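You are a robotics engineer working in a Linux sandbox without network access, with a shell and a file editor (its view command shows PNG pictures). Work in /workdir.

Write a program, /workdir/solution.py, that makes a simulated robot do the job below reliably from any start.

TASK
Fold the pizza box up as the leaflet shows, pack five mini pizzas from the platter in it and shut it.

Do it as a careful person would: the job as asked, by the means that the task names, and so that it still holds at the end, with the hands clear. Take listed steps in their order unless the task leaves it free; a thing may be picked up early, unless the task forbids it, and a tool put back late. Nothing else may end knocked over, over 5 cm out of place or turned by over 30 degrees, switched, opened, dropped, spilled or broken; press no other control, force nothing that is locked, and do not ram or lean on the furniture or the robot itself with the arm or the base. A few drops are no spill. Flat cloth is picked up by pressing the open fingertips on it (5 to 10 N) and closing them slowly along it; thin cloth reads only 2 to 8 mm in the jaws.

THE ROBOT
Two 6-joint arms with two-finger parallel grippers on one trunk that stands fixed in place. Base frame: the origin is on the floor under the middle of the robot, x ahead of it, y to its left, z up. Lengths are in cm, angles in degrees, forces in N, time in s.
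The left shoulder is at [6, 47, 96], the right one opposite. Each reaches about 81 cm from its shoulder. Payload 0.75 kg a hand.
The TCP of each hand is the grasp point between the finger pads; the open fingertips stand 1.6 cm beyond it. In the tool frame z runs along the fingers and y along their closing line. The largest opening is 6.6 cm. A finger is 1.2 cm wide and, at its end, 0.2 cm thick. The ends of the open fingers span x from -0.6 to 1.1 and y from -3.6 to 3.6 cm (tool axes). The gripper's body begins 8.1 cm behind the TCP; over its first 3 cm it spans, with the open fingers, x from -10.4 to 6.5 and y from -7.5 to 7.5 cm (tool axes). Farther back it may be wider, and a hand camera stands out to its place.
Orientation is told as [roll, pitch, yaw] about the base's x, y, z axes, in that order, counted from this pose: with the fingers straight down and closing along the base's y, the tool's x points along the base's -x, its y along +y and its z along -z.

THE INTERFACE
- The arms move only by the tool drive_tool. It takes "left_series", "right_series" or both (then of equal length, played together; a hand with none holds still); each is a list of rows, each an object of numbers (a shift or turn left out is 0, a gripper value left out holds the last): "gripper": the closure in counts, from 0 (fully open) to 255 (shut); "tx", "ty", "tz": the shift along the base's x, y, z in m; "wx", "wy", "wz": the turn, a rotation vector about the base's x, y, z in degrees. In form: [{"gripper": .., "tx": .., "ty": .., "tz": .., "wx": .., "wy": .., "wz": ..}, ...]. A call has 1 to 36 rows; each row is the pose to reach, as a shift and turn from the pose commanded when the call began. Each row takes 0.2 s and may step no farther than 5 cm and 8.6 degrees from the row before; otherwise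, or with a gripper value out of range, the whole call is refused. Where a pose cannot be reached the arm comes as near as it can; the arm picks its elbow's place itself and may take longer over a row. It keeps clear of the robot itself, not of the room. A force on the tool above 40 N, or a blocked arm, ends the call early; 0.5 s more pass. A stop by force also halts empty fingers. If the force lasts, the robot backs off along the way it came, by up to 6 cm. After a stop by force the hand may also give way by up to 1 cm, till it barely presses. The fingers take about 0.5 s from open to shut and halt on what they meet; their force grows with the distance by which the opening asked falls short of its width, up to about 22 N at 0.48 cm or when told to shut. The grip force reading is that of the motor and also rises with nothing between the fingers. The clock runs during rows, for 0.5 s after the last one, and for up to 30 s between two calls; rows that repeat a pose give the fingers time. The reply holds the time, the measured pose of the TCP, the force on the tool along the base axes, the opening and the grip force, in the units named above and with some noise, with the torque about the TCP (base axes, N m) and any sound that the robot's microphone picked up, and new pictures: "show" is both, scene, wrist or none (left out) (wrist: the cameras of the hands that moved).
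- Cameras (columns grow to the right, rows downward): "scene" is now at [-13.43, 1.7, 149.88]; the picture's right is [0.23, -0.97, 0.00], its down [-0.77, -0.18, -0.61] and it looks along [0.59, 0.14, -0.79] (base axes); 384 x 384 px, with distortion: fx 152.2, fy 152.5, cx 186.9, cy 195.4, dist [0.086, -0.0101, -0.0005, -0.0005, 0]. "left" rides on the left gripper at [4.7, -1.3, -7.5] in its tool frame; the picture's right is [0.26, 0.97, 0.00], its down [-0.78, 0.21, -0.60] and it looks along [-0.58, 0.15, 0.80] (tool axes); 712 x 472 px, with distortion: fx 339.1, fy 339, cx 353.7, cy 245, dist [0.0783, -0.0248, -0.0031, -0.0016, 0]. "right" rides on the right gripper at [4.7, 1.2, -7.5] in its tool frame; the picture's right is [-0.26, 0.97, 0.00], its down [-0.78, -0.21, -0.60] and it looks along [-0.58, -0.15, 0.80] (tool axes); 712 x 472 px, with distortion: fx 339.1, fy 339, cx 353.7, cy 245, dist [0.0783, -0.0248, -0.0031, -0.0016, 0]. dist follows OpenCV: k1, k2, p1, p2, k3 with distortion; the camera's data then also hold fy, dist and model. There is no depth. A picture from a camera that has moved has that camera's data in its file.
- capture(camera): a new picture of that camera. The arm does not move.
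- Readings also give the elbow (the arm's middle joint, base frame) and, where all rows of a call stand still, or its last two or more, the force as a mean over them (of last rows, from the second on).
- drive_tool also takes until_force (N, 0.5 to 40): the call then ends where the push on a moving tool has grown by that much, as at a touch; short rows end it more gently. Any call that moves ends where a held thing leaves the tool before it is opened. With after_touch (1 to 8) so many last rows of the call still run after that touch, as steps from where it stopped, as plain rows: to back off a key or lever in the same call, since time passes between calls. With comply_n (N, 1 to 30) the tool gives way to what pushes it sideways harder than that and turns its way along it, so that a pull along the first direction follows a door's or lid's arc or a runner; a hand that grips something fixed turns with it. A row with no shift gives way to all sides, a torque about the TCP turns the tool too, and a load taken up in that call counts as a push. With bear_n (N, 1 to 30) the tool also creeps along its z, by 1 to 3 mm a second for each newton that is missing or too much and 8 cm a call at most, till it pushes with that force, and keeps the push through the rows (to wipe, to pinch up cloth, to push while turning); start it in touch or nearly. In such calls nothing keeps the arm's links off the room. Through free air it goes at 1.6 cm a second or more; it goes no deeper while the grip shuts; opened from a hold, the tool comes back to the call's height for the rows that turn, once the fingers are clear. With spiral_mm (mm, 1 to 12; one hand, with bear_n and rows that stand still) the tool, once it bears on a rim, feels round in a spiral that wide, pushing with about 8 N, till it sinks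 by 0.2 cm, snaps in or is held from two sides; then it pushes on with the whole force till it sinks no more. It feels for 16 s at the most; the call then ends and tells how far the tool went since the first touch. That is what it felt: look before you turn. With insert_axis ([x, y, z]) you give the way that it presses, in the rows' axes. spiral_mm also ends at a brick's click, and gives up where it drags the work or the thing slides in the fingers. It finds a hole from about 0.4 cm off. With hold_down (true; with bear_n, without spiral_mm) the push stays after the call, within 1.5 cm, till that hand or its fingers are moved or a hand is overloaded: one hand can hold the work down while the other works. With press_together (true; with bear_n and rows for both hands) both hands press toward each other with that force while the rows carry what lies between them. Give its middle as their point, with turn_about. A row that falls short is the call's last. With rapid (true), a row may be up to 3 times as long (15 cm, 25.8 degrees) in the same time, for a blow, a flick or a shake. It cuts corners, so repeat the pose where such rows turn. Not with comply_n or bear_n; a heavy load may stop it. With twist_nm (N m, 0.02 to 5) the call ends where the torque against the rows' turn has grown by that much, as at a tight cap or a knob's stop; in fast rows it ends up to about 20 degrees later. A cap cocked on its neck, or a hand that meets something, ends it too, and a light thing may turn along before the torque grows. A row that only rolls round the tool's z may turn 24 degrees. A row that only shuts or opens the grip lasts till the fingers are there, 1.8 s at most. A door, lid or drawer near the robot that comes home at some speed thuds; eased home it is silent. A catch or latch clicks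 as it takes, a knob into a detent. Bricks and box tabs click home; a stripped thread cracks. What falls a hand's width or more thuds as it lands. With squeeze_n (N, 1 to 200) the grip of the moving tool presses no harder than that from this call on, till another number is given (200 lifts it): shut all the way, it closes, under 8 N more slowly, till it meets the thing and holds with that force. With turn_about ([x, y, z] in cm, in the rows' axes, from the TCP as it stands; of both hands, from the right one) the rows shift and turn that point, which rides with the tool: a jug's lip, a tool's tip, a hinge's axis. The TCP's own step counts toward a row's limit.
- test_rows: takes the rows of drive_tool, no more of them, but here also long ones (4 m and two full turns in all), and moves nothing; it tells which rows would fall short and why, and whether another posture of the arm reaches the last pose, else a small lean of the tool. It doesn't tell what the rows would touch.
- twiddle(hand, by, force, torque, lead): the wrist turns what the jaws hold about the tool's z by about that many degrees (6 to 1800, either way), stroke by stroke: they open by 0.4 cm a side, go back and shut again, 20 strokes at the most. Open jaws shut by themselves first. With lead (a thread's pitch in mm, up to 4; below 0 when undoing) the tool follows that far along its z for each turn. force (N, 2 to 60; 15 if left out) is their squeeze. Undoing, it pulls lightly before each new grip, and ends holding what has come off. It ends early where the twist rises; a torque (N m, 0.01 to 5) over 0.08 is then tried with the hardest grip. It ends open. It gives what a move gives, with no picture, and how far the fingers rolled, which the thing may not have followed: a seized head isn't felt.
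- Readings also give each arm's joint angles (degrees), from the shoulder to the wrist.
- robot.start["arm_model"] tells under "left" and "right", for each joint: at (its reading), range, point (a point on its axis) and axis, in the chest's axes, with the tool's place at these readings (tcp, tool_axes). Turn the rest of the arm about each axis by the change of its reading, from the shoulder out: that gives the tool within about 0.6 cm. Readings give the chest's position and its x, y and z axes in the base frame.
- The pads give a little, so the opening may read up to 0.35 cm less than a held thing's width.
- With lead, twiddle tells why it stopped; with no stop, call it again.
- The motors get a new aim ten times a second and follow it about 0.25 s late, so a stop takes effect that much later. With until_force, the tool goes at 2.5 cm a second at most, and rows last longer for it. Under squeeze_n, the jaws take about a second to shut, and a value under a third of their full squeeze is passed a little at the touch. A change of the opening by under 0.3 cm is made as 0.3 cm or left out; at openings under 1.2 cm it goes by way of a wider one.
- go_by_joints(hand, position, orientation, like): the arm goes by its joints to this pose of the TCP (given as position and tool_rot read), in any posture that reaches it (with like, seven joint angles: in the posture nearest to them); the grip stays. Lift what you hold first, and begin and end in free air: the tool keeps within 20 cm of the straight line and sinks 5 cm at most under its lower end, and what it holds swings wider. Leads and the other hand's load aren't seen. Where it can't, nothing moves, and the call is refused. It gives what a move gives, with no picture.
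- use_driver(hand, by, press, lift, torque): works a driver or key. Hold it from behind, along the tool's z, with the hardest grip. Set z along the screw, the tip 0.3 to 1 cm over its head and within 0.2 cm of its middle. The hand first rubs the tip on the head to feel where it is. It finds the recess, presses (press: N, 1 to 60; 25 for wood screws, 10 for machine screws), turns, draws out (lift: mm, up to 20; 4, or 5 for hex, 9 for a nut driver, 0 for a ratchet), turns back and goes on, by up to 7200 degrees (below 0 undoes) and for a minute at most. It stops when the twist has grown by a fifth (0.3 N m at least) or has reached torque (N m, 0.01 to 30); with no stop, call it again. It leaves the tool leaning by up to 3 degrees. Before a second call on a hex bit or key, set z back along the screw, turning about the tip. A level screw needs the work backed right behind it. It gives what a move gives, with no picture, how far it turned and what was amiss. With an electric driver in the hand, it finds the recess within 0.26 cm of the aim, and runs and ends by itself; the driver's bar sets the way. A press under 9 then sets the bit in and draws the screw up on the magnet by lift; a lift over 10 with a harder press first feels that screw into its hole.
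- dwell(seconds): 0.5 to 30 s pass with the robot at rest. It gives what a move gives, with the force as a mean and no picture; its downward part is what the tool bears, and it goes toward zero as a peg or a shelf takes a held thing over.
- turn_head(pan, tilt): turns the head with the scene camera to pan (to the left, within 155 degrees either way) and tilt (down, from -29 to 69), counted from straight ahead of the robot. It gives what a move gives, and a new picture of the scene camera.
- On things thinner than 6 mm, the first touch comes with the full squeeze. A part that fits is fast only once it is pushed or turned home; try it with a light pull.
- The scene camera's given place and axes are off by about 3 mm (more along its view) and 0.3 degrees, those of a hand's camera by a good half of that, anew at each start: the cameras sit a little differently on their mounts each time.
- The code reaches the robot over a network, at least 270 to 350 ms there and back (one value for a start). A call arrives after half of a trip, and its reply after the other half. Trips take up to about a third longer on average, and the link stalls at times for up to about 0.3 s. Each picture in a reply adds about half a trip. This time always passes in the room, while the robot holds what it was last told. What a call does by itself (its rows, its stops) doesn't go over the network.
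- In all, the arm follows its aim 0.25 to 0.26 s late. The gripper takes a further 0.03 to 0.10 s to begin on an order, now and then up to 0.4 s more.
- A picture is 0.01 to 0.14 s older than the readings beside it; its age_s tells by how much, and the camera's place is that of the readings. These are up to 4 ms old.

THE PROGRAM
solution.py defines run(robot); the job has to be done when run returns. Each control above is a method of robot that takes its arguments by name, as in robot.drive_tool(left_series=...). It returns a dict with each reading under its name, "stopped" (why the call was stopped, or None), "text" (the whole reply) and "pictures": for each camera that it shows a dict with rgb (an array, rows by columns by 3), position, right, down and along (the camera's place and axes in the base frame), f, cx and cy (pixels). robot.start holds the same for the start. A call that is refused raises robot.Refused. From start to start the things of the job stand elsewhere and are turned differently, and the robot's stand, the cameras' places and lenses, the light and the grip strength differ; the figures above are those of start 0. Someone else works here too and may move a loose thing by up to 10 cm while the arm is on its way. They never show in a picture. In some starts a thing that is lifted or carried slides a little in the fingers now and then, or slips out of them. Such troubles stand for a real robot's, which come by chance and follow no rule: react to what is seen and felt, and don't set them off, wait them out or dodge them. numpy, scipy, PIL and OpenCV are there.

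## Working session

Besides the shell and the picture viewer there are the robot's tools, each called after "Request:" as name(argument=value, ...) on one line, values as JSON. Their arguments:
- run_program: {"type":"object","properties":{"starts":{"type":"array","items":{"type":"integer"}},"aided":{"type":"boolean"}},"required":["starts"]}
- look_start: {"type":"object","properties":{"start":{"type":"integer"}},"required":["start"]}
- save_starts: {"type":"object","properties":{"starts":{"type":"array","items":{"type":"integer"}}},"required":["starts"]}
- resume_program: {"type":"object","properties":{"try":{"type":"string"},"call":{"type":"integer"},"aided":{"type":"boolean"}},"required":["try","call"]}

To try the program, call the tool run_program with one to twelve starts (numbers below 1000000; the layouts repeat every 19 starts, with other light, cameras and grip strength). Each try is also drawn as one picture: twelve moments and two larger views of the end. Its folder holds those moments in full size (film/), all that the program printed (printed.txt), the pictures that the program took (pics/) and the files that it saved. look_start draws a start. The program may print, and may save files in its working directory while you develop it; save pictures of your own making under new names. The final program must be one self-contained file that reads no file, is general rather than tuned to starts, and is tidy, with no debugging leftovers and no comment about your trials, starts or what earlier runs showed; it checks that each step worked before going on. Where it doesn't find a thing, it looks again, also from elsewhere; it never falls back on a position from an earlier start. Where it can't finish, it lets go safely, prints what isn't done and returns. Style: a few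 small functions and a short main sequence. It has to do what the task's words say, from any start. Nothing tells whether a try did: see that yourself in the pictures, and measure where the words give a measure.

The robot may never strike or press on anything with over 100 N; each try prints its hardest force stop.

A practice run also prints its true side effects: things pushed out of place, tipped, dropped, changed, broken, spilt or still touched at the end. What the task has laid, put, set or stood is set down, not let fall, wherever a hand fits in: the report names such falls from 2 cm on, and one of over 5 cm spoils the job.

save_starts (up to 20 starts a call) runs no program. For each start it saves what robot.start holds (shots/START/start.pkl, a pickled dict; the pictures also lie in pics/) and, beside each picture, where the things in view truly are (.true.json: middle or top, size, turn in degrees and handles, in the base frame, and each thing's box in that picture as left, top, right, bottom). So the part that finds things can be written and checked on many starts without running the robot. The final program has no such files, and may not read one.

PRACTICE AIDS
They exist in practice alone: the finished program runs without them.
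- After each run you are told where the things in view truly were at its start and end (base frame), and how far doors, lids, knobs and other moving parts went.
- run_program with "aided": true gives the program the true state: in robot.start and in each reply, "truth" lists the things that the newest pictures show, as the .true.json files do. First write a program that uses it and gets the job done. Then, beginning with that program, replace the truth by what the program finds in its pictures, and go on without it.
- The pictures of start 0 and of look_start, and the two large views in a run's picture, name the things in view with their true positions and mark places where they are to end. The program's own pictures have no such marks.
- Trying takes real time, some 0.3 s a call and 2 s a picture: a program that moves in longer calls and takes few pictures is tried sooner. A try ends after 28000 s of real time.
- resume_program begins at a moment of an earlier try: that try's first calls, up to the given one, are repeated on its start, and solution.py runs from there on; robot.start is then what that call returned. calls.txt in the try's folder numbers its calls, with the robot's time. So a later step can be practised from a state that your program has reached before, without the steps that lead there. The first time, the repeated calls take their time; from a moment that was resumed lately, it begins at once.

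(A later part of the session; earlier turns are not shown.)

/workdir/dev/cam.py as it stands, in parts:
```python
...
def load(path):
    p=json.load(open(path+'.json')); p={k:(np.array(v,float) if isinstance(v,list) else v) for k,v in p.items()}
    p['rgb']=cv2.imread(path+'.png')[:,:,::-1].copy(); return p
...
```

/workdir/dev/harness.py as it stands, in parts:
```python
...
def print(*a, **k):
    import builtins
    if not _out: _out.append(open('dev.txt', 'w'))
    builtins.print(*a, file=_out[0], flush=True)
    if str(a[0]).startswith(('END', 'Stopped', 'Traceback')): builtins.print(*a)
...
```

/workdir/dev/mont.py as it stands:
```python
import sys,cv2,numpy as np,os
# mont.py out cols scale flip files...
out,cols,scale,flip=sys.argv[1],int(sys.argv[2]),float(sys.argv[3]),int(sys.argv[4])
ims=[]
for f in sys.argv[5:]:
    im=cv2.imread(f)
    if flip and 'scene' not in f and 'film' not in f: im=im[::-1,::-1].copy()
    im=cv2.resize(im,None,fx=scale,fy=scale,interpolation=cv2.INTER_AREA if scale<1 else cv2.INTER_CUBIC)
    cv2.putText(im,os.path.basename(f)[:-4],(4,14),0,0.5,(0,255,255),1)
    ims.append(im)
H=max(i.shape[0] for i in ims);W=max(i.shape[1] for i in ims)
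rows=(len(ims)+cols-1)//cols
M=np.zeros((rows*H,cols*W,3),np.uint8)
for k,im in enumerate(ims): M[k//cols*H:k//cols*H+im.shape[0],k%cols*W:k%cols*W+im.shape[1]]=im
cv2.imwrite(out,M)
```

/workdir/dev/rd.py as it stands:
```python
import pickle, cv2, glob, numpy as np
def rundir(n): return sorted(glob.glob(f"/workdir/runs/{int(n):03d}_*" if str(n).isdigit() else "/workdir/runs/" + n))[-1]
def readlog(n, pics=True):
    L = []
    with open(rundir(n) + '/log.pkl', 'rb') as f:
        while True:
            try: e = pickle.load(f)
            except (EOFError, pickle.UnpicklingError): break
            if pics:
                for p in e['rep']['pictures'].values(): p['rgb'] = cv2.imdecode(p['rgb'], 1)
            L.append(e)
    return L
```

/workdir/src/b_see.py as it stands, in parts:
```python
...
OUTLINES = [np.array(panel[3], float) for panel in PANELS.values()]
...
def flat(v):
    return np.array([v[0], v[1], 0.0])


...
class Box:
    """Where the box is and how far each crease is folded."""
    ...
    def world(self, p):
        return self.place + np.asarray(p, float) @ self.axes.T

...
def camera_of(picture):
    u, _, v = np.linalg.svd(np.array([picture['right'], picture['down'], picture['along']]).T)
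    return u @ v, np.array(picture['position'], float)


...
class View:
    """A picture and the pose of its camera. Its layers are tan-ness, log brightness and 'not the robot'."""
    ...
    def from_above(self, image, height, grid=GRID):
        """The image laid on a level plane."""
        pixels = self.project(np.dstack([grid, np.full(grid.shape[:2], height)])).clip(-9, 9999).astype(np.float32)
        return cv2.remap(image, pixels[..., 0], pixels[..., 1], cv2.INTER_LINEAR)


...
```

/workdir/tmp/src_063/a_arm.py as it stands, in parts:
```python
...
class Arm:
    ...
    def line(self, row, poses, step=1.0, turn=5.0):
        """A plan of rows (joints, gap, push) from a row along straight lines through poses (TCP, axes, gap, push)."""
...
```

```bash
cd /workdir && cp -r src tmp/src_067; ls shots | tr '\n' ' '; python3 - <<'EOF'
import json,glob
for s in (0,19,38,7,26,45):
    f=glob.glob('/workdir/shots/%d/pics/*scene.true.json'%s)
    if not f: continue
    T=json.load(open(f[0])); T=T if isinstance(T,list) else T.get('things',T)
    print(s,[(t['name'],t.get('centre') or t.get('top'),t.get('yaw'),t.get('size') if 'pizza box '!=t['name'][:10] else '') for t in T if not t['name'].startswith('pizza box ')])
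EOF
python3 dev/mont.py /tmp/m.png 3 1.4 0 shots/0/pics/*scene.png shots/19/pics/*scene.png shots/38/pics/*scene.png shots/7/pics/*scene.png shots/26/pics/*scene.png shots/45/pics/*scene.png
```

```text
0 1 10 11 12 13 14 15 16 17 18 19 2 20 21 22 23 24 25 26 27 28 29 3 30 31 32 33 34 35 36 38 4 45 5 6 7 8 9 0 [('pizza box', [33.7, 33.1, 74.1], 31.0, [19.3, 20.3, 0.3]), ('mini pizza', [48.1, -9.5, 76.0], 75.0, [5.4, 5.3, 1.6]), ('mini pizza', [45.1, 5.5, 76.0], -135.0, [5.4, 5.3, 1.6]), ('mini pizza', [51.1, -0.5, 76.0], 5.0, [5.4, 5.3, 1.6]), ('mini pizza', [42.1, -3.4, 76.0], -65.0, [5.4, 5.3, 1.6]), ('mini pizza', [57.1, -6.6, 76.0], 145.0, [5.4, 5.3, 1.6]), ('platter', [48.1, -3.5, 74.6], -135.0, [15.6, 25.0, 1.2])]
19 [('pizza box', [33.7, 33.1, 74.1], 31.0, [19.3, 20.3, 0.3]), ('mini pizza', [48.1, -9.5, 76.0], 75.0, [5.4, 5.3, 1.6]), ('mini pizza', [45.1, 5.5, 76.0], -135.0, [5.4, 5.3, 1.6]), ('mini pizza', [51.1, -0.5, 76.0], 5.0, [5.4, 5.3, 1.6]), ('mini pizza', [42.1, -3.4, 76.0], -65.0, [5.4, 5.3, 1.6]), ('mini pizza', [57.1, -6.6, 76.0], 145.0, [5.4, 5.3, 1.6]), ('platter', [48.1, -3.5, 74.6], -135.0, [15.6, 25.0, 1.2])]
38 [('pizza box', [33.7, 33.1, 74.1], 31.0, [19.3, 20.3, 0.3]), ('mini pizza', [48.1, -9.5, 76.0], 75.0, [5.4, 5.3, 1.6]), ('mini pizza', [45.1, 5.5, 76.0], -135.0, [5.4, 5.3, 1.6]), ('mini pizza', [51.1, -0.5, 76.0], 5.0, [5.4, 5.3, 1.6]), ('mini pizza', [42.1, -3.4, 76.0], -65.0, [5.4, 5.3, 1.6]), ('mini pizza', [57.1, -6.6, 76.0], 145.0, [5.4, 5.3, 1.6]), ('platter', [48.1, -3.5, 74.6], -135.0, [15.6, 25.0, 1.2])]
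7 [('pizza box', [30.2, 18.2, 74.1], -175.0, [19.3, 20.3, 0.3]), ('mini pizza', [36.9, -29.5, 76.0], -63.0, [5.4, 5.3, 1.6]), ('mini pizza', [32.2, -37.6, 76.0], 7.0, [5.4, 5.3, 1.6]), ('mini pizza', [45.5, -29.9, 76.0], 157.0, [5.4, 5.3, 1.6]), ('mini pizza', [49.2, -38.6, 76.0], 87.0, [5.4, 5.3, 1.6]), ('mini pizza', [40.7, -38.1, 76.0], -133.0, [5.4, 5.3, 1.6]), ('platter', [40.9, -33.9, 74.6], 87.0, [15.6, 25.0, 1.2])]
26 [('pizza box', [30.2, 18.2, 74.1], -175.0, [19.3, 20.3, 0.3]), ('mini pizza', [36.9, -29.5, 76.0], -63.0, [5.4, 5.3, 1.6]), ('mini pizza', [32.2, -37.6, 76.0], 7.0, [5.4, 5.3, 1.6]), ('mini pizza', [45.5, -29.9, 76.0], 157.0, [5.4, 5.3, 1.6]), ('mini pizza', [49.2, -38.6, 76.0], 87.0, [5.4, 5.3, 1.6]), ('mini pizza', [40.7, -38.1, 76.0], -133.0, [5.4, 5.3, 1.6]), ('platter', [40.9, -33.9, 74.6], 87.0, [15.6, 25.0, 1.2])]
45 [('pizza box', [30.2, 18.2, 74.1], -175.0, [19.3, 20.3, 0.3]), ('mini pizza', [36.9, -29.5, 76.0], -63.0, [5.4, 5.3, 1.6]), ('mini pizza', [32.2, -37.6, 76.0], 7.0, [5.4, 5.3, 1.6]), ('mini pizza', [45.5, -29.9, 76.0], 157.0, [5.4, 5.3, 1.6]), ('mini pizza', [49.2, -38.6, 76.0], 87.0, [5.4, 5.3, 1.6]), ('mini pizza', [40.7, -38.1, 76.0], -133.0, [5.4, 5.3, 1.6]), ('platter', [40.9, -33.9, 74.6], 87.0, [15.6, 25.0, 1.2])]
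```

View /tmp/m.png

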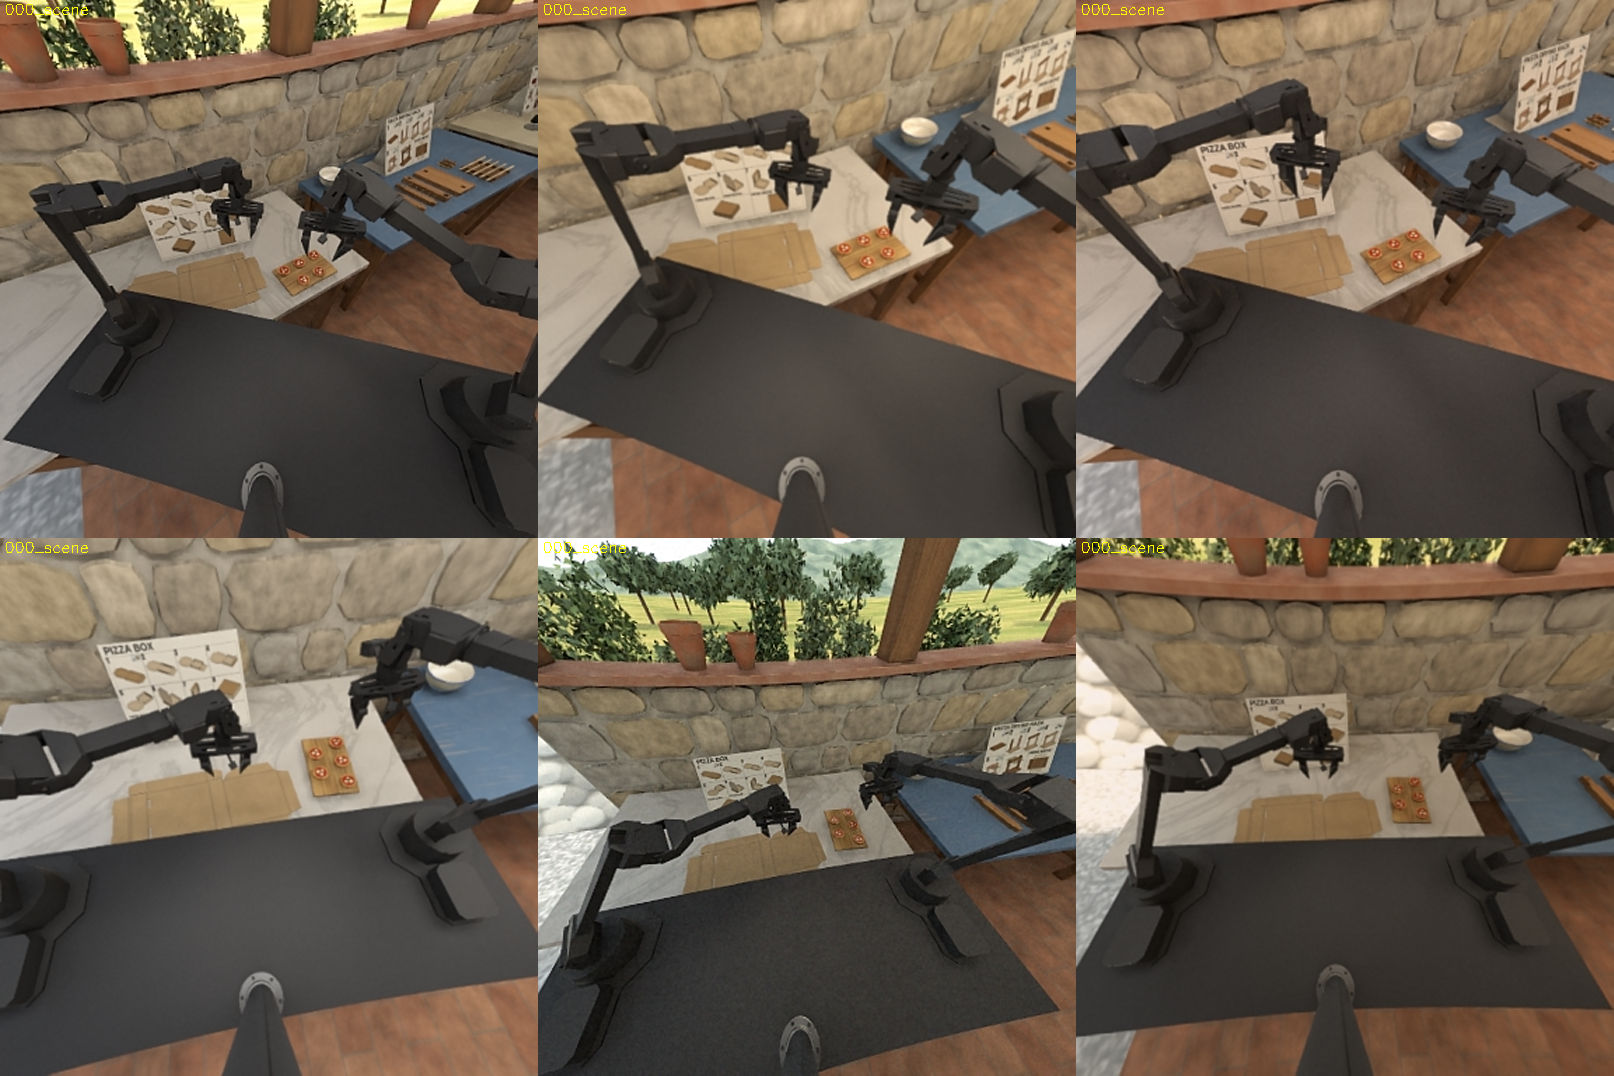

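```bash
cd /workdir && sed -n 76,125p src/b_see.py; awk '/^def card_map/,/^def find_pizzas/' src/b_see.py; cat dev/newlib.py | head -40; cat dev/mock.py
```

```text
        return self.place + np.asarray(p, float) @ self.axes.T

    def local(self, p):
        return (p - self.place) @ self.axes

    def hand(self, pose):
        """A hand's pose (TCP, axes, gap, push) taken from the box's axes to the base frame."""
        p, axes, gap, push = pose
        return self.world(p), self.axes @ axes, gap, self.axes @ push

    def frames(self):
        """For each panel, the turn and shift that take points of the flat blank to the base frame."""
        turns, shifts = [self.axes], [self.place + UP * CARD / 2]
        for name, (parent, crease, out, _) in list(PANELS.items())[1:]:
            (c, s), e, h, i = cos_sin(self.angles[name]), flat(out), flat(crease), NAMES.index(parent)
            fold = np.eye(3) + (c - 1) * (np.outer(e, e) + np.outer(UP, UP)) + s * (np.outer(UP, e) - np.outer(e, UP))
            turns.append(turns[i] @ fold)
            shifts.append(shifts[i] + turns[i] @ (h - fold @ h))
        return np.array(turns), np.array(shifts)

    def point(self, name, p):
        """A point of a panel, given as in the flat blank, in the box's own axes."""
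        return self.local(carry(self.frames(), [NAMES.index(name)], [p])[0])


def carry(frames, panels, points):
    return np.einsum('nij,nj->ni', frames[0][panels], points) + frames[1][panels]


def first_hit(frames, eye, points):
    """The nearest panel on each ray from eye through a point (or -1), and the share of the way to the point."""
    nearest, which = np.full(len(points), np.inf), np.full(len(points), -1)
    for i, (turn, shift) in enumerate(zip(*frames)):
        start, ray = (eye - shift) @ turn, (points - eye) @ turn
        share = -start[2] / np.where(np.abs(ray[:, 2]) < 1e-9, 1e-9, ray[:, 2])
        outside = (start[:2] + share[:, None] * ray[:, :2]) @ OUTWARD[i].T - (OUTLINES[i] * OUTWARD[i]).sum(1)
        hit = (share > 0) & (share < nearest) & (outside.max(1) < 0.17)
        nearest[hit], which[hit] = share[hit], i
    return which, nearest


# ---------------------------------------------------------------- seeing

SILHOUETTE, OVERLAP, SLOT, CREASE = range(4)
CAMERA_PLAY = 0.4, 0.2
CELL, HALF = 0.5, 90
GRID = np.stack(np.meshgrid(np.arange(-20, 100, CELL), np.arange(-80, 110, CELL), indexing='ij'), -1)


def camera_of(picture):
def card_map(view):
    """The table from above: 1 where it looks like card, -1 where it is bare, 0 where it is hidden."""
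    tan, light, clear = view.from_above(view.layers, TABLE + CARD).transpose(2, 0, 1)
    near = (clear > 0.9) & (np.abs(GRID - [42, 5]) < [20, 50]).all(-1)
    bare = np.percentile(tan[near & (light > np.median(light[near]) - 0.1)], 25)
    return (np.clip((tan - bare - 0.065) / 0.03, -1, 1) * (clear > 0.5)).astype(np.float32)


def shadow(box, eye, margin=0.0):
    """The box as seen from eye, on a square of grid cells round its place."""
    frames, image = box.frames(), np.zeros((2 * HALF + 1, 2 * HALF + 1), np.uint8)
    for i, outline in enumerate(OUTLINES):
        corners = carry(frames, [i] * len(outline), np.c_[outline, np.zeros(len(outline))])
        corners = eye + (corners - eye) * ((TABLE + CARD - eye[2]) / (corners[:, 2:] - eye[2]))
        cells = np.round(((corners - box.place)[:, 1::-1] / CELL + HALF) * 16).astype(np.int32)
        cv2.fillPoly(image, [cells], 1, shift=4)
    size = 2 * int(margin / CELL) + 1
    return cv2.dilate(image, cv2.getStructuringElement(cv2.MORPH_ELLIPSE, (size, size))).astype(np.float32)


def covers(box, eye, points, margin):
    """Which points of the table the box hides from eye."""
    cells = np.round((points - box.place)[:, :2] / CELL + HALF).astype(int).clip(0, 2 * HALF)
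    return shadow(box, eye, margin)[cells[:, 0], cells[:, 1]] > 0


def find_box(view, boxes, within):
    """The one of these boxes, shifted by no more than within, whose shape fits a view of the table best; None if none fits."""
    seen, best = card_map(view), (0.4, None)
    for box in boxes:
        inner, outer = shadow(box, view.eye), shadow(box, view.eye, 2.5)
        score = cv2.filter2D(seen, -1, (inner - 1.5 * (outer - inner)) / inner.sum(), borderType=cv2.BORDER_CONSTANT)
        score *= np.linalg.norm(GRID - box.place[:2], axis=-1) < within
        if score.max() > best[0]:
            best = score.max(), box.but(GRID[np.unravel_index(score.argmax(), score.shape)] - box.place[:2])
    return best[1]


def square(centre, half, cell):
    """A grid of points on a square."""
    ticks = np.arange(-round(half / cell), round(half / cell) + 1) * cell
    return np.stack(np.meshgrid(centre[0] + ticks, centre[1] + ticks, indexing='ij'), -1)


def redness(view, height, grid):
    """How red the picture is on a level plane; card, wood and the table give about 0."""
    red, green, blue = view.from_above(view.picture['rgb'].astype(np.float32), height, grid).transpose(2, 0, 1)
    return (red - 2 * green + blue) / (red + green + blue + 25)


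def find_pizzas(view, centre, half):
import sys,pickle,glob,json,time
sys.path.insert(0,'/workdir/dev')
for _f in ('a_arm','b_see'): exec(compile(open('/workdir/src/%s.py'%_f).read(),_f,'exec'))
from rd import readlog, rundir
np.set_printoptions(precision=2,suppress=True,linewidth=200)
SHORT = {'left side': 'side-', 'right side': 'side+', 'left front ear': 'front ear-', 'right front ear': 'front ear+', 'left back ear': 'back ear-', 'right back ear': 'back ear+',
         'front wall': 'front', 'wall top': 'top', 'inner wall': 'inner', 'back wall': 'back', 'lid': 'lid', 'lid flap': 'flap', 'left lid wing': 'wing-', 'right lid wing': 'wing+'}
def tangles(r): return {SHORT[t['name'][10:]]: t['now'] for t in r.get('truth') or [] if t['name'][10:] in SHORT}
def tbox(r):
    for t in r.get('truth') or []:
        if t['name']=='pizza box': return np.array([*t['centre'][:2],t['yaw']])
def draw(view,box,nudge=np.zeros(6)):
    im=np.ascontiguousarray(view.picture['rgb'][...,::-1]).copy()
    panel,pt,pix,n,kind=visible_edges(view,box,nudge)
    for p,k in zip(pix,kind): cv2.circle(im,(int(round(p[0]*4)),int(round(p[1]*4))),6,[(0,255,0),(255,0,0),(0,0,255),(255,255,0)][k],-1,cv2.LINE_AA,2)
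    return im
"""Kinematic mock: runs the job with perfect looks; reports hand-hand clearance and hand-box clearance in flights."""
import sys, pickle, glob, traceback
sys.path.insert(0,'/workdir/dev')
for _f in sorted(glob.glob('/workdir/src/[a-e]_*.py')): exec(compile(open(_f).read(),_f,'exec'))
import os
if os.environ.get('EXTRA'):
    SHORT={}; _ab=str; exec(open(os.environ['EXTRA']).read())
np.set_printoptions(precision=1,suppress=True,linewidth=200)
def hand_balls(s, gap):
    B = [(0.3, k * (gap / 2 + y), z, r) for k in (-1, 1) for y, z, r in ((0.15, 1.1, 0.5), (0.4, 0, 0.8), (0.7, -1.6, 1.15), (0.9, -3.6, 1.7), (0.7, -6.0, 2.3))]
    B += [(0, y, -9.5, 2.4) for y in (-5.8, -3, 0, 3, 5.8)] + [(0, 0, z, 3.3) for z in (-12.5, -16, -20)]
    B += [(-8.0, 0, -11.3, 3.0), (-4.5, 0, -12.3, 1.6), (5.2, 1.2 * s, -8.3, 1.5), (3, 1.0 * s, -9.5, 1.3)]
    return np.array(B)
def arm_balls(arm, q, gap):
    p, R, _, pt = arm.chain(q); B = hand_balls(arm.sign, gap)
    fore = pt[3] + (pt[2] - pt[3]) * np.linspace(0.1, 1, 8)[:, None]
    return np.vstack([np.c_[p + B[:, :3] @ R.T, B[:, 3]], np.c_[fore, np.full(8, 3.0)]])
def apart(A, B):
    return (np.linalg.norm(A[:, None, :3] - B[None, :, :3], axis=2) - A[:, None, 3] - B[None, :, 3]).min()
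def box_clear(box, B):
    best=(99,None)
    for i,(turn,shift) in enumerate(zip(*box.frames())):
        l=(B[:,:3]-shift)@turn
        out=np.maximum((l[:,:2]@OUTWARD[i].T-(OUTLINES[i]*OUTWARD[i]).sum(1)).max(1),0)
        d=np.hypot(out,l[:,2])-B[:,3]-0.15
        if d.min()<best[0]: best=(d.min(),NAMES[i]+'/%d'%d.argmin())
    return best
class Refused(Exception): pass
class Fake:
    Refused=Refused
    def __init__(s,start):
        s.start=start; s.arms={n:Arm(n,start) for n in ('left','right')}
        s.q={n:a.q.copy() for n,a in s.arms.items()}; s.cmd={n:a.command for n,a in s.arms.items()}; s.gap={n:6.6 for n in s.arms}
        s.clock=0; s.calls=0; s.trace=[]; s.pics=0
    def reply(s,show=None):
        r={'stopped':None,'text':'heard: click, click','pictures':{c:None for c in ('left','right','scene')}}
        s.calls+=1; s.clock+=0.9; s.pics+=bool(show)
        for n,a in s.arms.items():
            p,R=a.forward(s.q[n]); r[n+'_position']=p; r[n+'_tool_rot']=Rotation.from_matrix(R@DOWN).as_euler('xyz',degrees=True)
            r[n+'_ft_force']=np.zeros(3); r[n+'_finger_force']=0; r[n+'_joint angles']=np.insert(np.degrees(s.q[n]),2,0); r[n+'_grip_width']=0.85 if getattr(s,'thin',0) else max(s.gap[n]+0.6,5)
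        return r
    def drive_tool(s,show=None,**kw):
        for n,a in s.arms.items():
            rows=kw.get(n+'_series')
            if not rows: continue
            assert len(rows)<=36
            p0,R0=s.cmd[n]; pp,Rp=p0,R0
            for r in rows:
                p=p0+100*np.array([r['tx'],r['ty'],r['tz']]); R=rotation(np.radians([r['wx'],r['wy'],r['wz']]))@R0
                assert np.linalg.norm(p-pp)<=5 and np.degrees(np.linalg.norm(rotvec(R@Rp.T)))<=8.6
                pp,Rp=p,R; s.gap[n]=OPEN*(1-r['gripper']/255)
                q=a.inverse(p,R,s.q[n])
                if q is None: print('   !! command out of reach',n,p); continue
                real=s.bench.rig.arms[n=='right']
                s.q[n]=q-real.lead(q)-real.strain(q,real.push)*0
            s.cmd[n]=(p,R)
        s.clock+=0.2*max(len(kw.get(n+'_series') or []) for n in s.arms)
        return s.reply(show)
    def go_by_joints(s,hand,position,orientation,like):
        R=Rotation.from_euler('xyz',orientation,degrees=True).as_matrix()@DOWN; s.cmd[hand]=(np.array(position),R)
        q=s.arms[hand].inverse(np.array(position),R,np.radians(np.delete(like,2))); d=np.abs(q-s.q[hand]).max()
        if d>0.2: print('   go_by_joints big',hand,np.degrees(q-s.q[hand]))
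        s.q[hand]=q-s.bench.rig.arms[hand=='right'].lead(q)
        return s.reply()
    def dwell(s,**kw): return s.reply()
    def turn_head(s,**kw): return s.reply(True)
def main(n,verbose=True,jitter=(0,0,0)):
    global View, calibrate, free_place, find_box, pizzas_in_box, next_pizza, close_sight
    start=pickle.load(open('/workdir/shots/%d/start.pkl'%n,'rb'))
    import json
    things=json.load(open('/workdir/shots/%d/pics/000_scene.true.json'%n))['things']
    tb=[t for t in things if t['name']=='pizza box'][0]; pizzas=[np.array(t['centre']) for t in things if t['name']=='mini pizza']
    for c in ('left','right'):
        for t in json.load(open('/workdir/shots/%d/pics/000_%s.true.json'%(n,c)))['things']:
            if t['name']=='mini pizza' and all(np.linalg.norm(p-t['centre'])>1 for p in pizzas): pizzas.append(np.array(t['centre']))
    start['truth']=things
    robot=Fake(start); bench=Bench(robot); robot.bench=bench; packed=[]
    def report(what,flight):
        tr,robot.trace=robot.trace,[]
        if not tr: return
        hh=min(apart(arm_balls(bench.left,q['left'],g['left']),arm_balls(bench.right,q['right'],g['right'])) for _,q,g in tr)
        name=tr[0][0]; arm=bench.rig.arms[name=='right']
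        balls=[arm_balls(arm,q[name],g[name]) for _,q,g in tr]
        bc=min((box_clear(bench.box,B if flight else B[10:]) for B in balls),key=lambda x:x[0])
        low=min((B[(0 if flight else 10):,2]-B[(0 if flight else 10):,3]).min() for B in balls)-74
        deck=min(np.min(np.hypot(np.maximum(B[:,0]-17,0),np.maximum(B[:,2]-83.3,0))-B[:,3]) for B in balls)
        flag=('HANDS ' if hh<1.5 else '')+('BOX ' if bc[0]<(1 if flight else 0.3) else '')+('LOW ' if low<(3 if flight else 1) else '')+('DECK ' if deck<1.5 else '')
        q=np.degrees([t[1][name] for t in tr])
        if verbose or flag: print('  %-5s %-28s rows %3d hands %5.1f box %5.1f %-14s low %4.1f deck %4.1f q5 %4.0f..%4.0f q3>%3.0f %s'%(name,what,len(tr),hh,bc[0],bc[1],low,deck,q[:,4].min(),q[:,4].max(),q[:,2].min(),flag))
    def caller():
        return '/'.join([f.name for f in traceback.extract_stack() if f.filename.endswith(('d_bench.py','e_job.py')) and f.name not in ('<lambda>','insist','do','begin','go_on','finish','photograph','view')][-2:])
    fly0,play0=bench.rig.fly,bench.rig.play; state={'fly':False}
    def fly(arm,q,gap):
        state['fly']=True; fly0(arm,q,gap); state['fly']=False; report('fly '+caller(),True)
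    def play(arm,plan,**o):
        for q,g,_ in plan: robot.trace.append((arm.name,{a.name:(q if a is arm else a.goal) for a in bench.rig.arms},{a.name:(g if a is arm else a.gap) for a in bench.rig.arms}))
        r=play0(arm,plan,**o)
        if not state['fly']: report(caller(),False)
        return r
    bench.rig.fly,bench.rig.play=fly,play
    begin0=bench.begin
    def begin(arm,movements):
        k=[0]
        def counted():
            for m in movements:
                k[0]+=1; yield m
        r=begin0(arm,counted())
        if k[0]>1: print('        (choice %d) %s'%(k[0],caller()))
        return r
    bench.begin=begin
    class View:
        def __init__(s,*a): pass
    Arm.camera=lambda s,p,q:(None,None)
    bench.overview=lambda attempt=0: robot.turn_head()
    def look(arm,target,distance=18,tilt=20,facing=None):
        # the world changes first
        had=any(bench.guesses); bench.box=bench.guessed(bench.guesses[0]); bench.guesses=[{}]
        a=bench.box.angles
        for e in ('back ear+','back ear-'): pass
        target=np.array(target,float)
        if had: bench.view(arm,target,*((distance+4,tilt-12,bench.azimuth(arm,target)+40*arm.sign) if facing is None else (16,5,facing)))
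        bench.view(arm,target,distance,tilt,bench.azimuth(arm,target))
    bench.look=look
    find_box=lambda view,boxes,within: Box([*tb['centre'][:2],74],tb['yaw']) if within>50 else bench.box
    def calibrate(bench,arms):
        for arm in arms: take_shots(bench,arm)
    free_place=lambda view,box,x,front,y: Box([x+jitter[0],y+1+jitter[1],74],jitter[2],box.angles)
    def pizzas_in_box(bench):
        t=np.array([-2.5,-2.5,0]); bench.look(bench.right,t,26,10); bench.view(bench.right,t,24,10,bench.azimuth(bench.right,t)+35); return list(packed)
    def next_pizza(bench):
        return bench.box.local(pizzas[len(packed)%len(pizzas)])
    def close_sight(bench,source):
        bench.go_on(bench.right); return source,True
    global aim_at_pizza
    if not hasattr(main,'pack0'): main.pack0=aim_at_pizza
    def aim_at_pizza(bench,target): main.pack0(bench,target); packed.append(target)
    for step in STEPS:
        if verbose: print(step.__name__, 'calls',robot.calls,'clock',round(robot.clock),'pics',robot.pics)
        robot.thin=step.__name__=='roll_front'
        try: step(bench)
        except Trouble as t: print('TROUBLE',n,step.__name__,t); return
    bench.park(*bench.rig.arms)
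    print(n,'done calls',robot.calls,'clock',round(robot.clock),'pics',robot.pics,{k:round(v) for k,v in bench.box.angles.items()} if verbose else '')
if __name__=='__main__':
    if sys.argv[1]=='-v': main(int(sys.argv[2]))
    else:
        for n in sys.argv[1:]: print('start',n); main(int(n),False)
```

```bash
cd /workdir && sed -n 125,160p src/b_see.py; cat > dev/top.py <<'EOF'
from newlib import *
ims=[]
for s in sys.argv[1:]:
    st=pickle.load(open('/workdir/shots/%s/start.pkl'%s,'rb')); pic=st['pictures']['scene']; v=View(pic,*camera_of(pic))
    g=np.stack(np.meshgrid(np.arange(100,-10,-0.2),np.arange(90,-70,-0.2),indexing='ij'),-1)
    im=np.ascontiguousarray(v.from_above(pic['rgb'].astype(np.float32),74.0,g).astype(np.uint8)[...,::-1])
    P=lambda x,y:(int((90-y)*5),int((100-x)*5))
    for x in range(0,100,10): cv2.line(im,P(x,90),P(x,-70),(255,255,0),1); cv2.putText(im,str(x),P(x,90),0,0.45,(0,0,255),1)
    for y in range(-60,90,20): cv2.line(im,P(100,y),P(-10,y),(255,255,0),1); cv2.putText(im,str(y),P(-8,y),0,0.45,(0,0,255),1)
    tb=[t for t in json.load(open('/workdir/shots/%s/pics/000_scene.true.json'%s))['things'] if t['name']=='pizza box'][0]
    b=Box([*tb['centre'][:2],74],tb['yaw'])
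    for o in OUTLINES: cv2.polylines(im,[np.array([P(*b.world(flat(p))[:2]) for p in o])],True,(0,255,0),1)
    for y in (47,-47): cv2.circle(im,P(6,y),5,(0,0,255),-1); cv2.circle(im,P(6,y),5*68,(0,0,255),1)
    ims.append(im)
cv2.imwrite('/tmp/m.png',np.vstack([np.hstack(ims[i:i+2]) for i in range(0,len(ims),2)]))
EOF
cd dev && python3 top.py 19 0 7 45
```

```text
def camera_of(picture):
    u, _, v = np.linalg.svd(np.array([picture['right'], picture['down'], picture['along']]).T)
    return u @ v, np.array(picture['position'], float)


def unit(v):
    return v / (np.linalg.norm(v, axis=-1, keepdims=True) + 1e-9)


class View:
    """A picture and the pose of its camera. Its layers are tan-ness, log brightness and 'not the robot'."""

    def __init__(self, picture, axes, eye):
        self.picture, self.axes, self.eye = picture, axes, eye
        rgb = cv2.GaussianBlur(picture['rgb'].astype(np.float32), (0, 0), 0.8)
        total = rgb.sum(2) + 25
        tan, bright = (rgb[..., 0] - rgb[..., 2]) / total, np.percentile(total, 85)
        self.grey = np.percentile(tan[total > 0.7 * bright], 10)
        robot = (total < 0.45 * bright) & (tan < self.grey + 0.06) | (total < 0.17 * bright)
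        self.layers = np.dstack([tan, np.log(total), ~robot]).astype(np.float32)
        self.card = np.clip((tan - self.grey - 0.07) / 0.03, -1, 1) * ~robot

    def project(self, points, nudge=np.zeros(6)):
        """Pixels of points; nudge turns and shifts the camera. Points outside its field go far off."""
        c, pic = (points - self.eye - nudge[3:]) @ rotation(nudge[:3]) @ self.axes, self.picture
        x, y = c[..., 0] / np.maximum(c[..., 2], 0.01), c[..., 1] / np.maximum(c[..., 2], 0.01)
        r2 = np.minimum(x * x + y * y, 3.0)
        k1, k2, p1, p2, k3 = pic['dist']
        gain = 1 + r2 * (k1 + r2 * (k2 + r2 * k3))
        return np.stack([pic['f'] * (x * gain + 2 * p1 * x * y + p2 * (r2 + 2 * x * x)) + pic['cx'],
                         pic['fy'] * (y * gain + 2 * p2 * x * y + p1 * (r2 + 2 * y * y)) + pic['cy']], -1)

    def from_above(self, image, height, grid=GRID):
        """The image laid on a level plane."""
        pixels = self.project(np.dstack([grid, np.full(grid.shape[:2], height)])).clip(-9, 9999).astype(np.float32)
        return cv2.remap(image, pixels[..., 0], pixels[..., 1], cv2.INTER_LINEAR)
```

View /tmp/m.png

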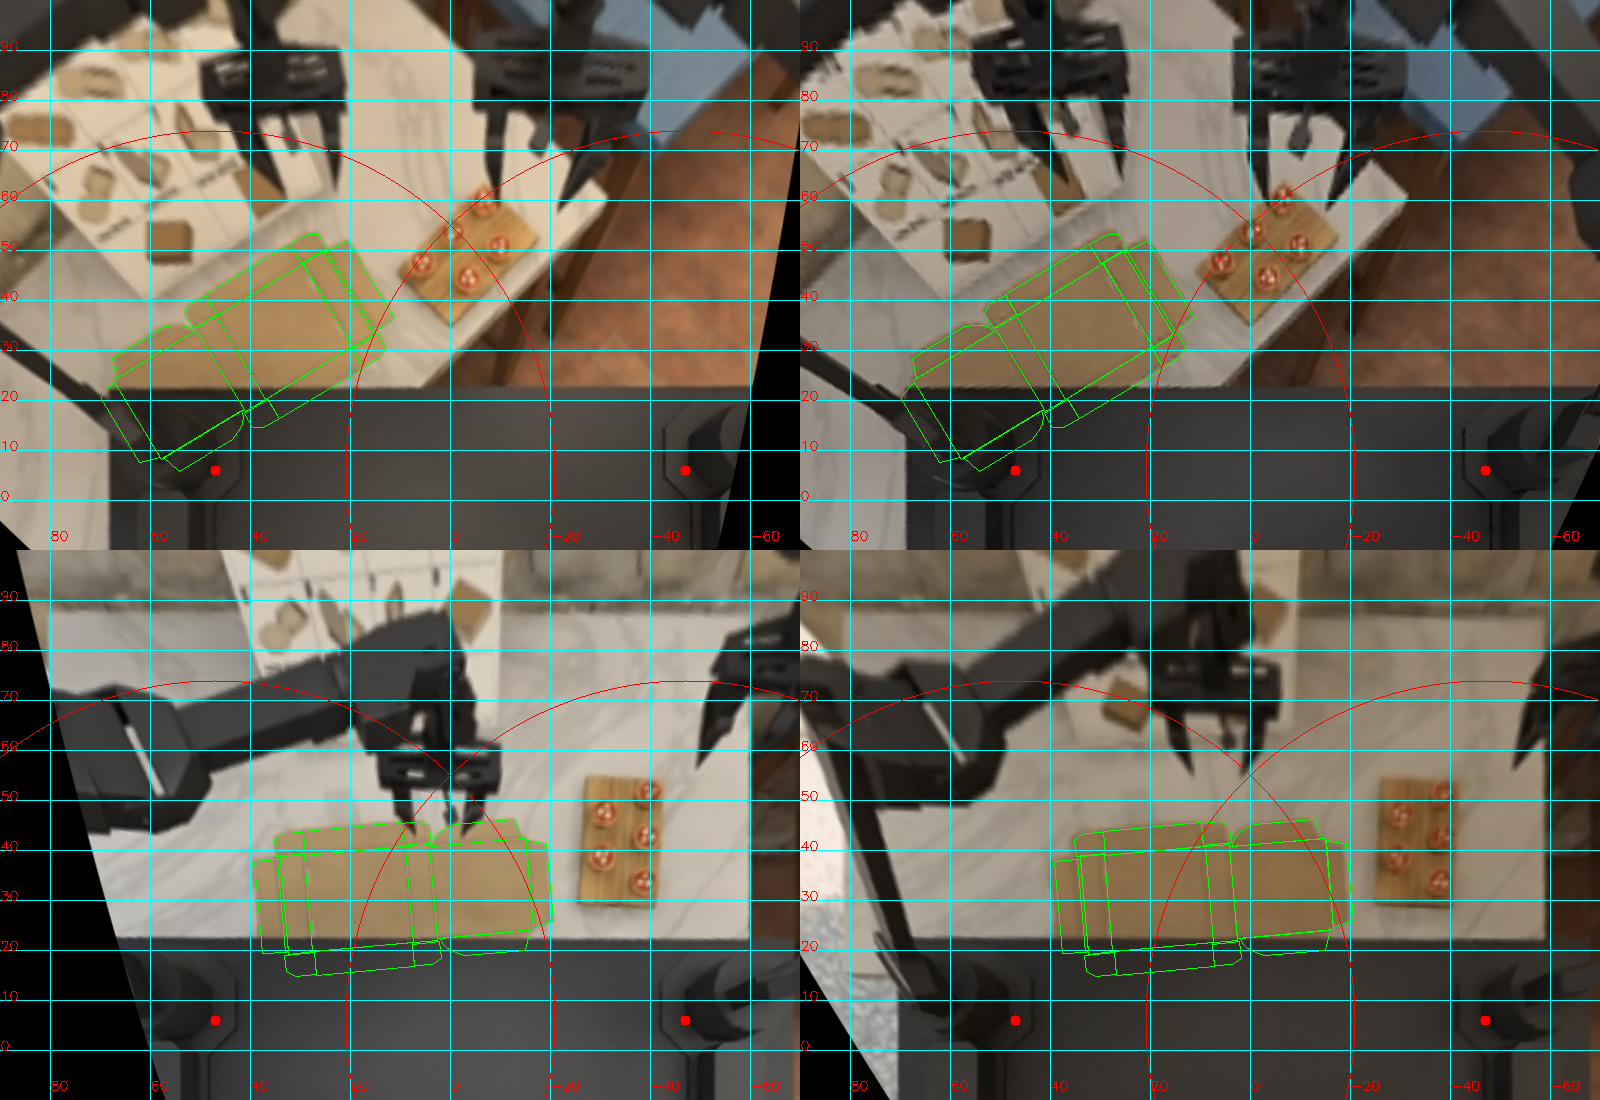

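```bash
cd /workdir/dev && cat > top2.py <<'EOF'
from newlib import *
ims=[]
S=2.4
for s in sys.argv[1:]:
    st=pickle.load(open('/workdir/shots/%s/start.pkl'%s,'rb')); pic=st['pictures']['scene']; v=View(pic,*camera_of(pic))
    g=np.stack(np.meshgrid(np.arange(100,10,-1/S),np.arange(80,-70,-1/S),indexing='ij'),-1)
    im=np.ascontiguousarray(v.from_above(pic['rgb'].astype(np.float32),74.0,g).astype(np.uint8)[...,::-1])
    P=lambda x,y:(int((80-y)*S),int((100-x)*S))
    for x in (60,): cv2.line(im,P(x,80),P(x,-70),(255,255,0),1)
    cv2.line(im,P(100,0),P(10,0),(255,255,0),1); cv2.putText(im,s,(3,15),0,0.6,(0,0,255),2)
    ims.append(im)
while len(ims)%4: ims.append(ims[0]*0)
cv2.imwrite('/tmp/m.png',np.vstack([np.hstack(ims[i:i+4]) for i in range(0,len(ims),4)]))
EOF
python3 top2.py 0 1 2 3 4 5 6 7 8 9 10 11 12 13 14 15 16 17 18
```

```text
(no output)
```

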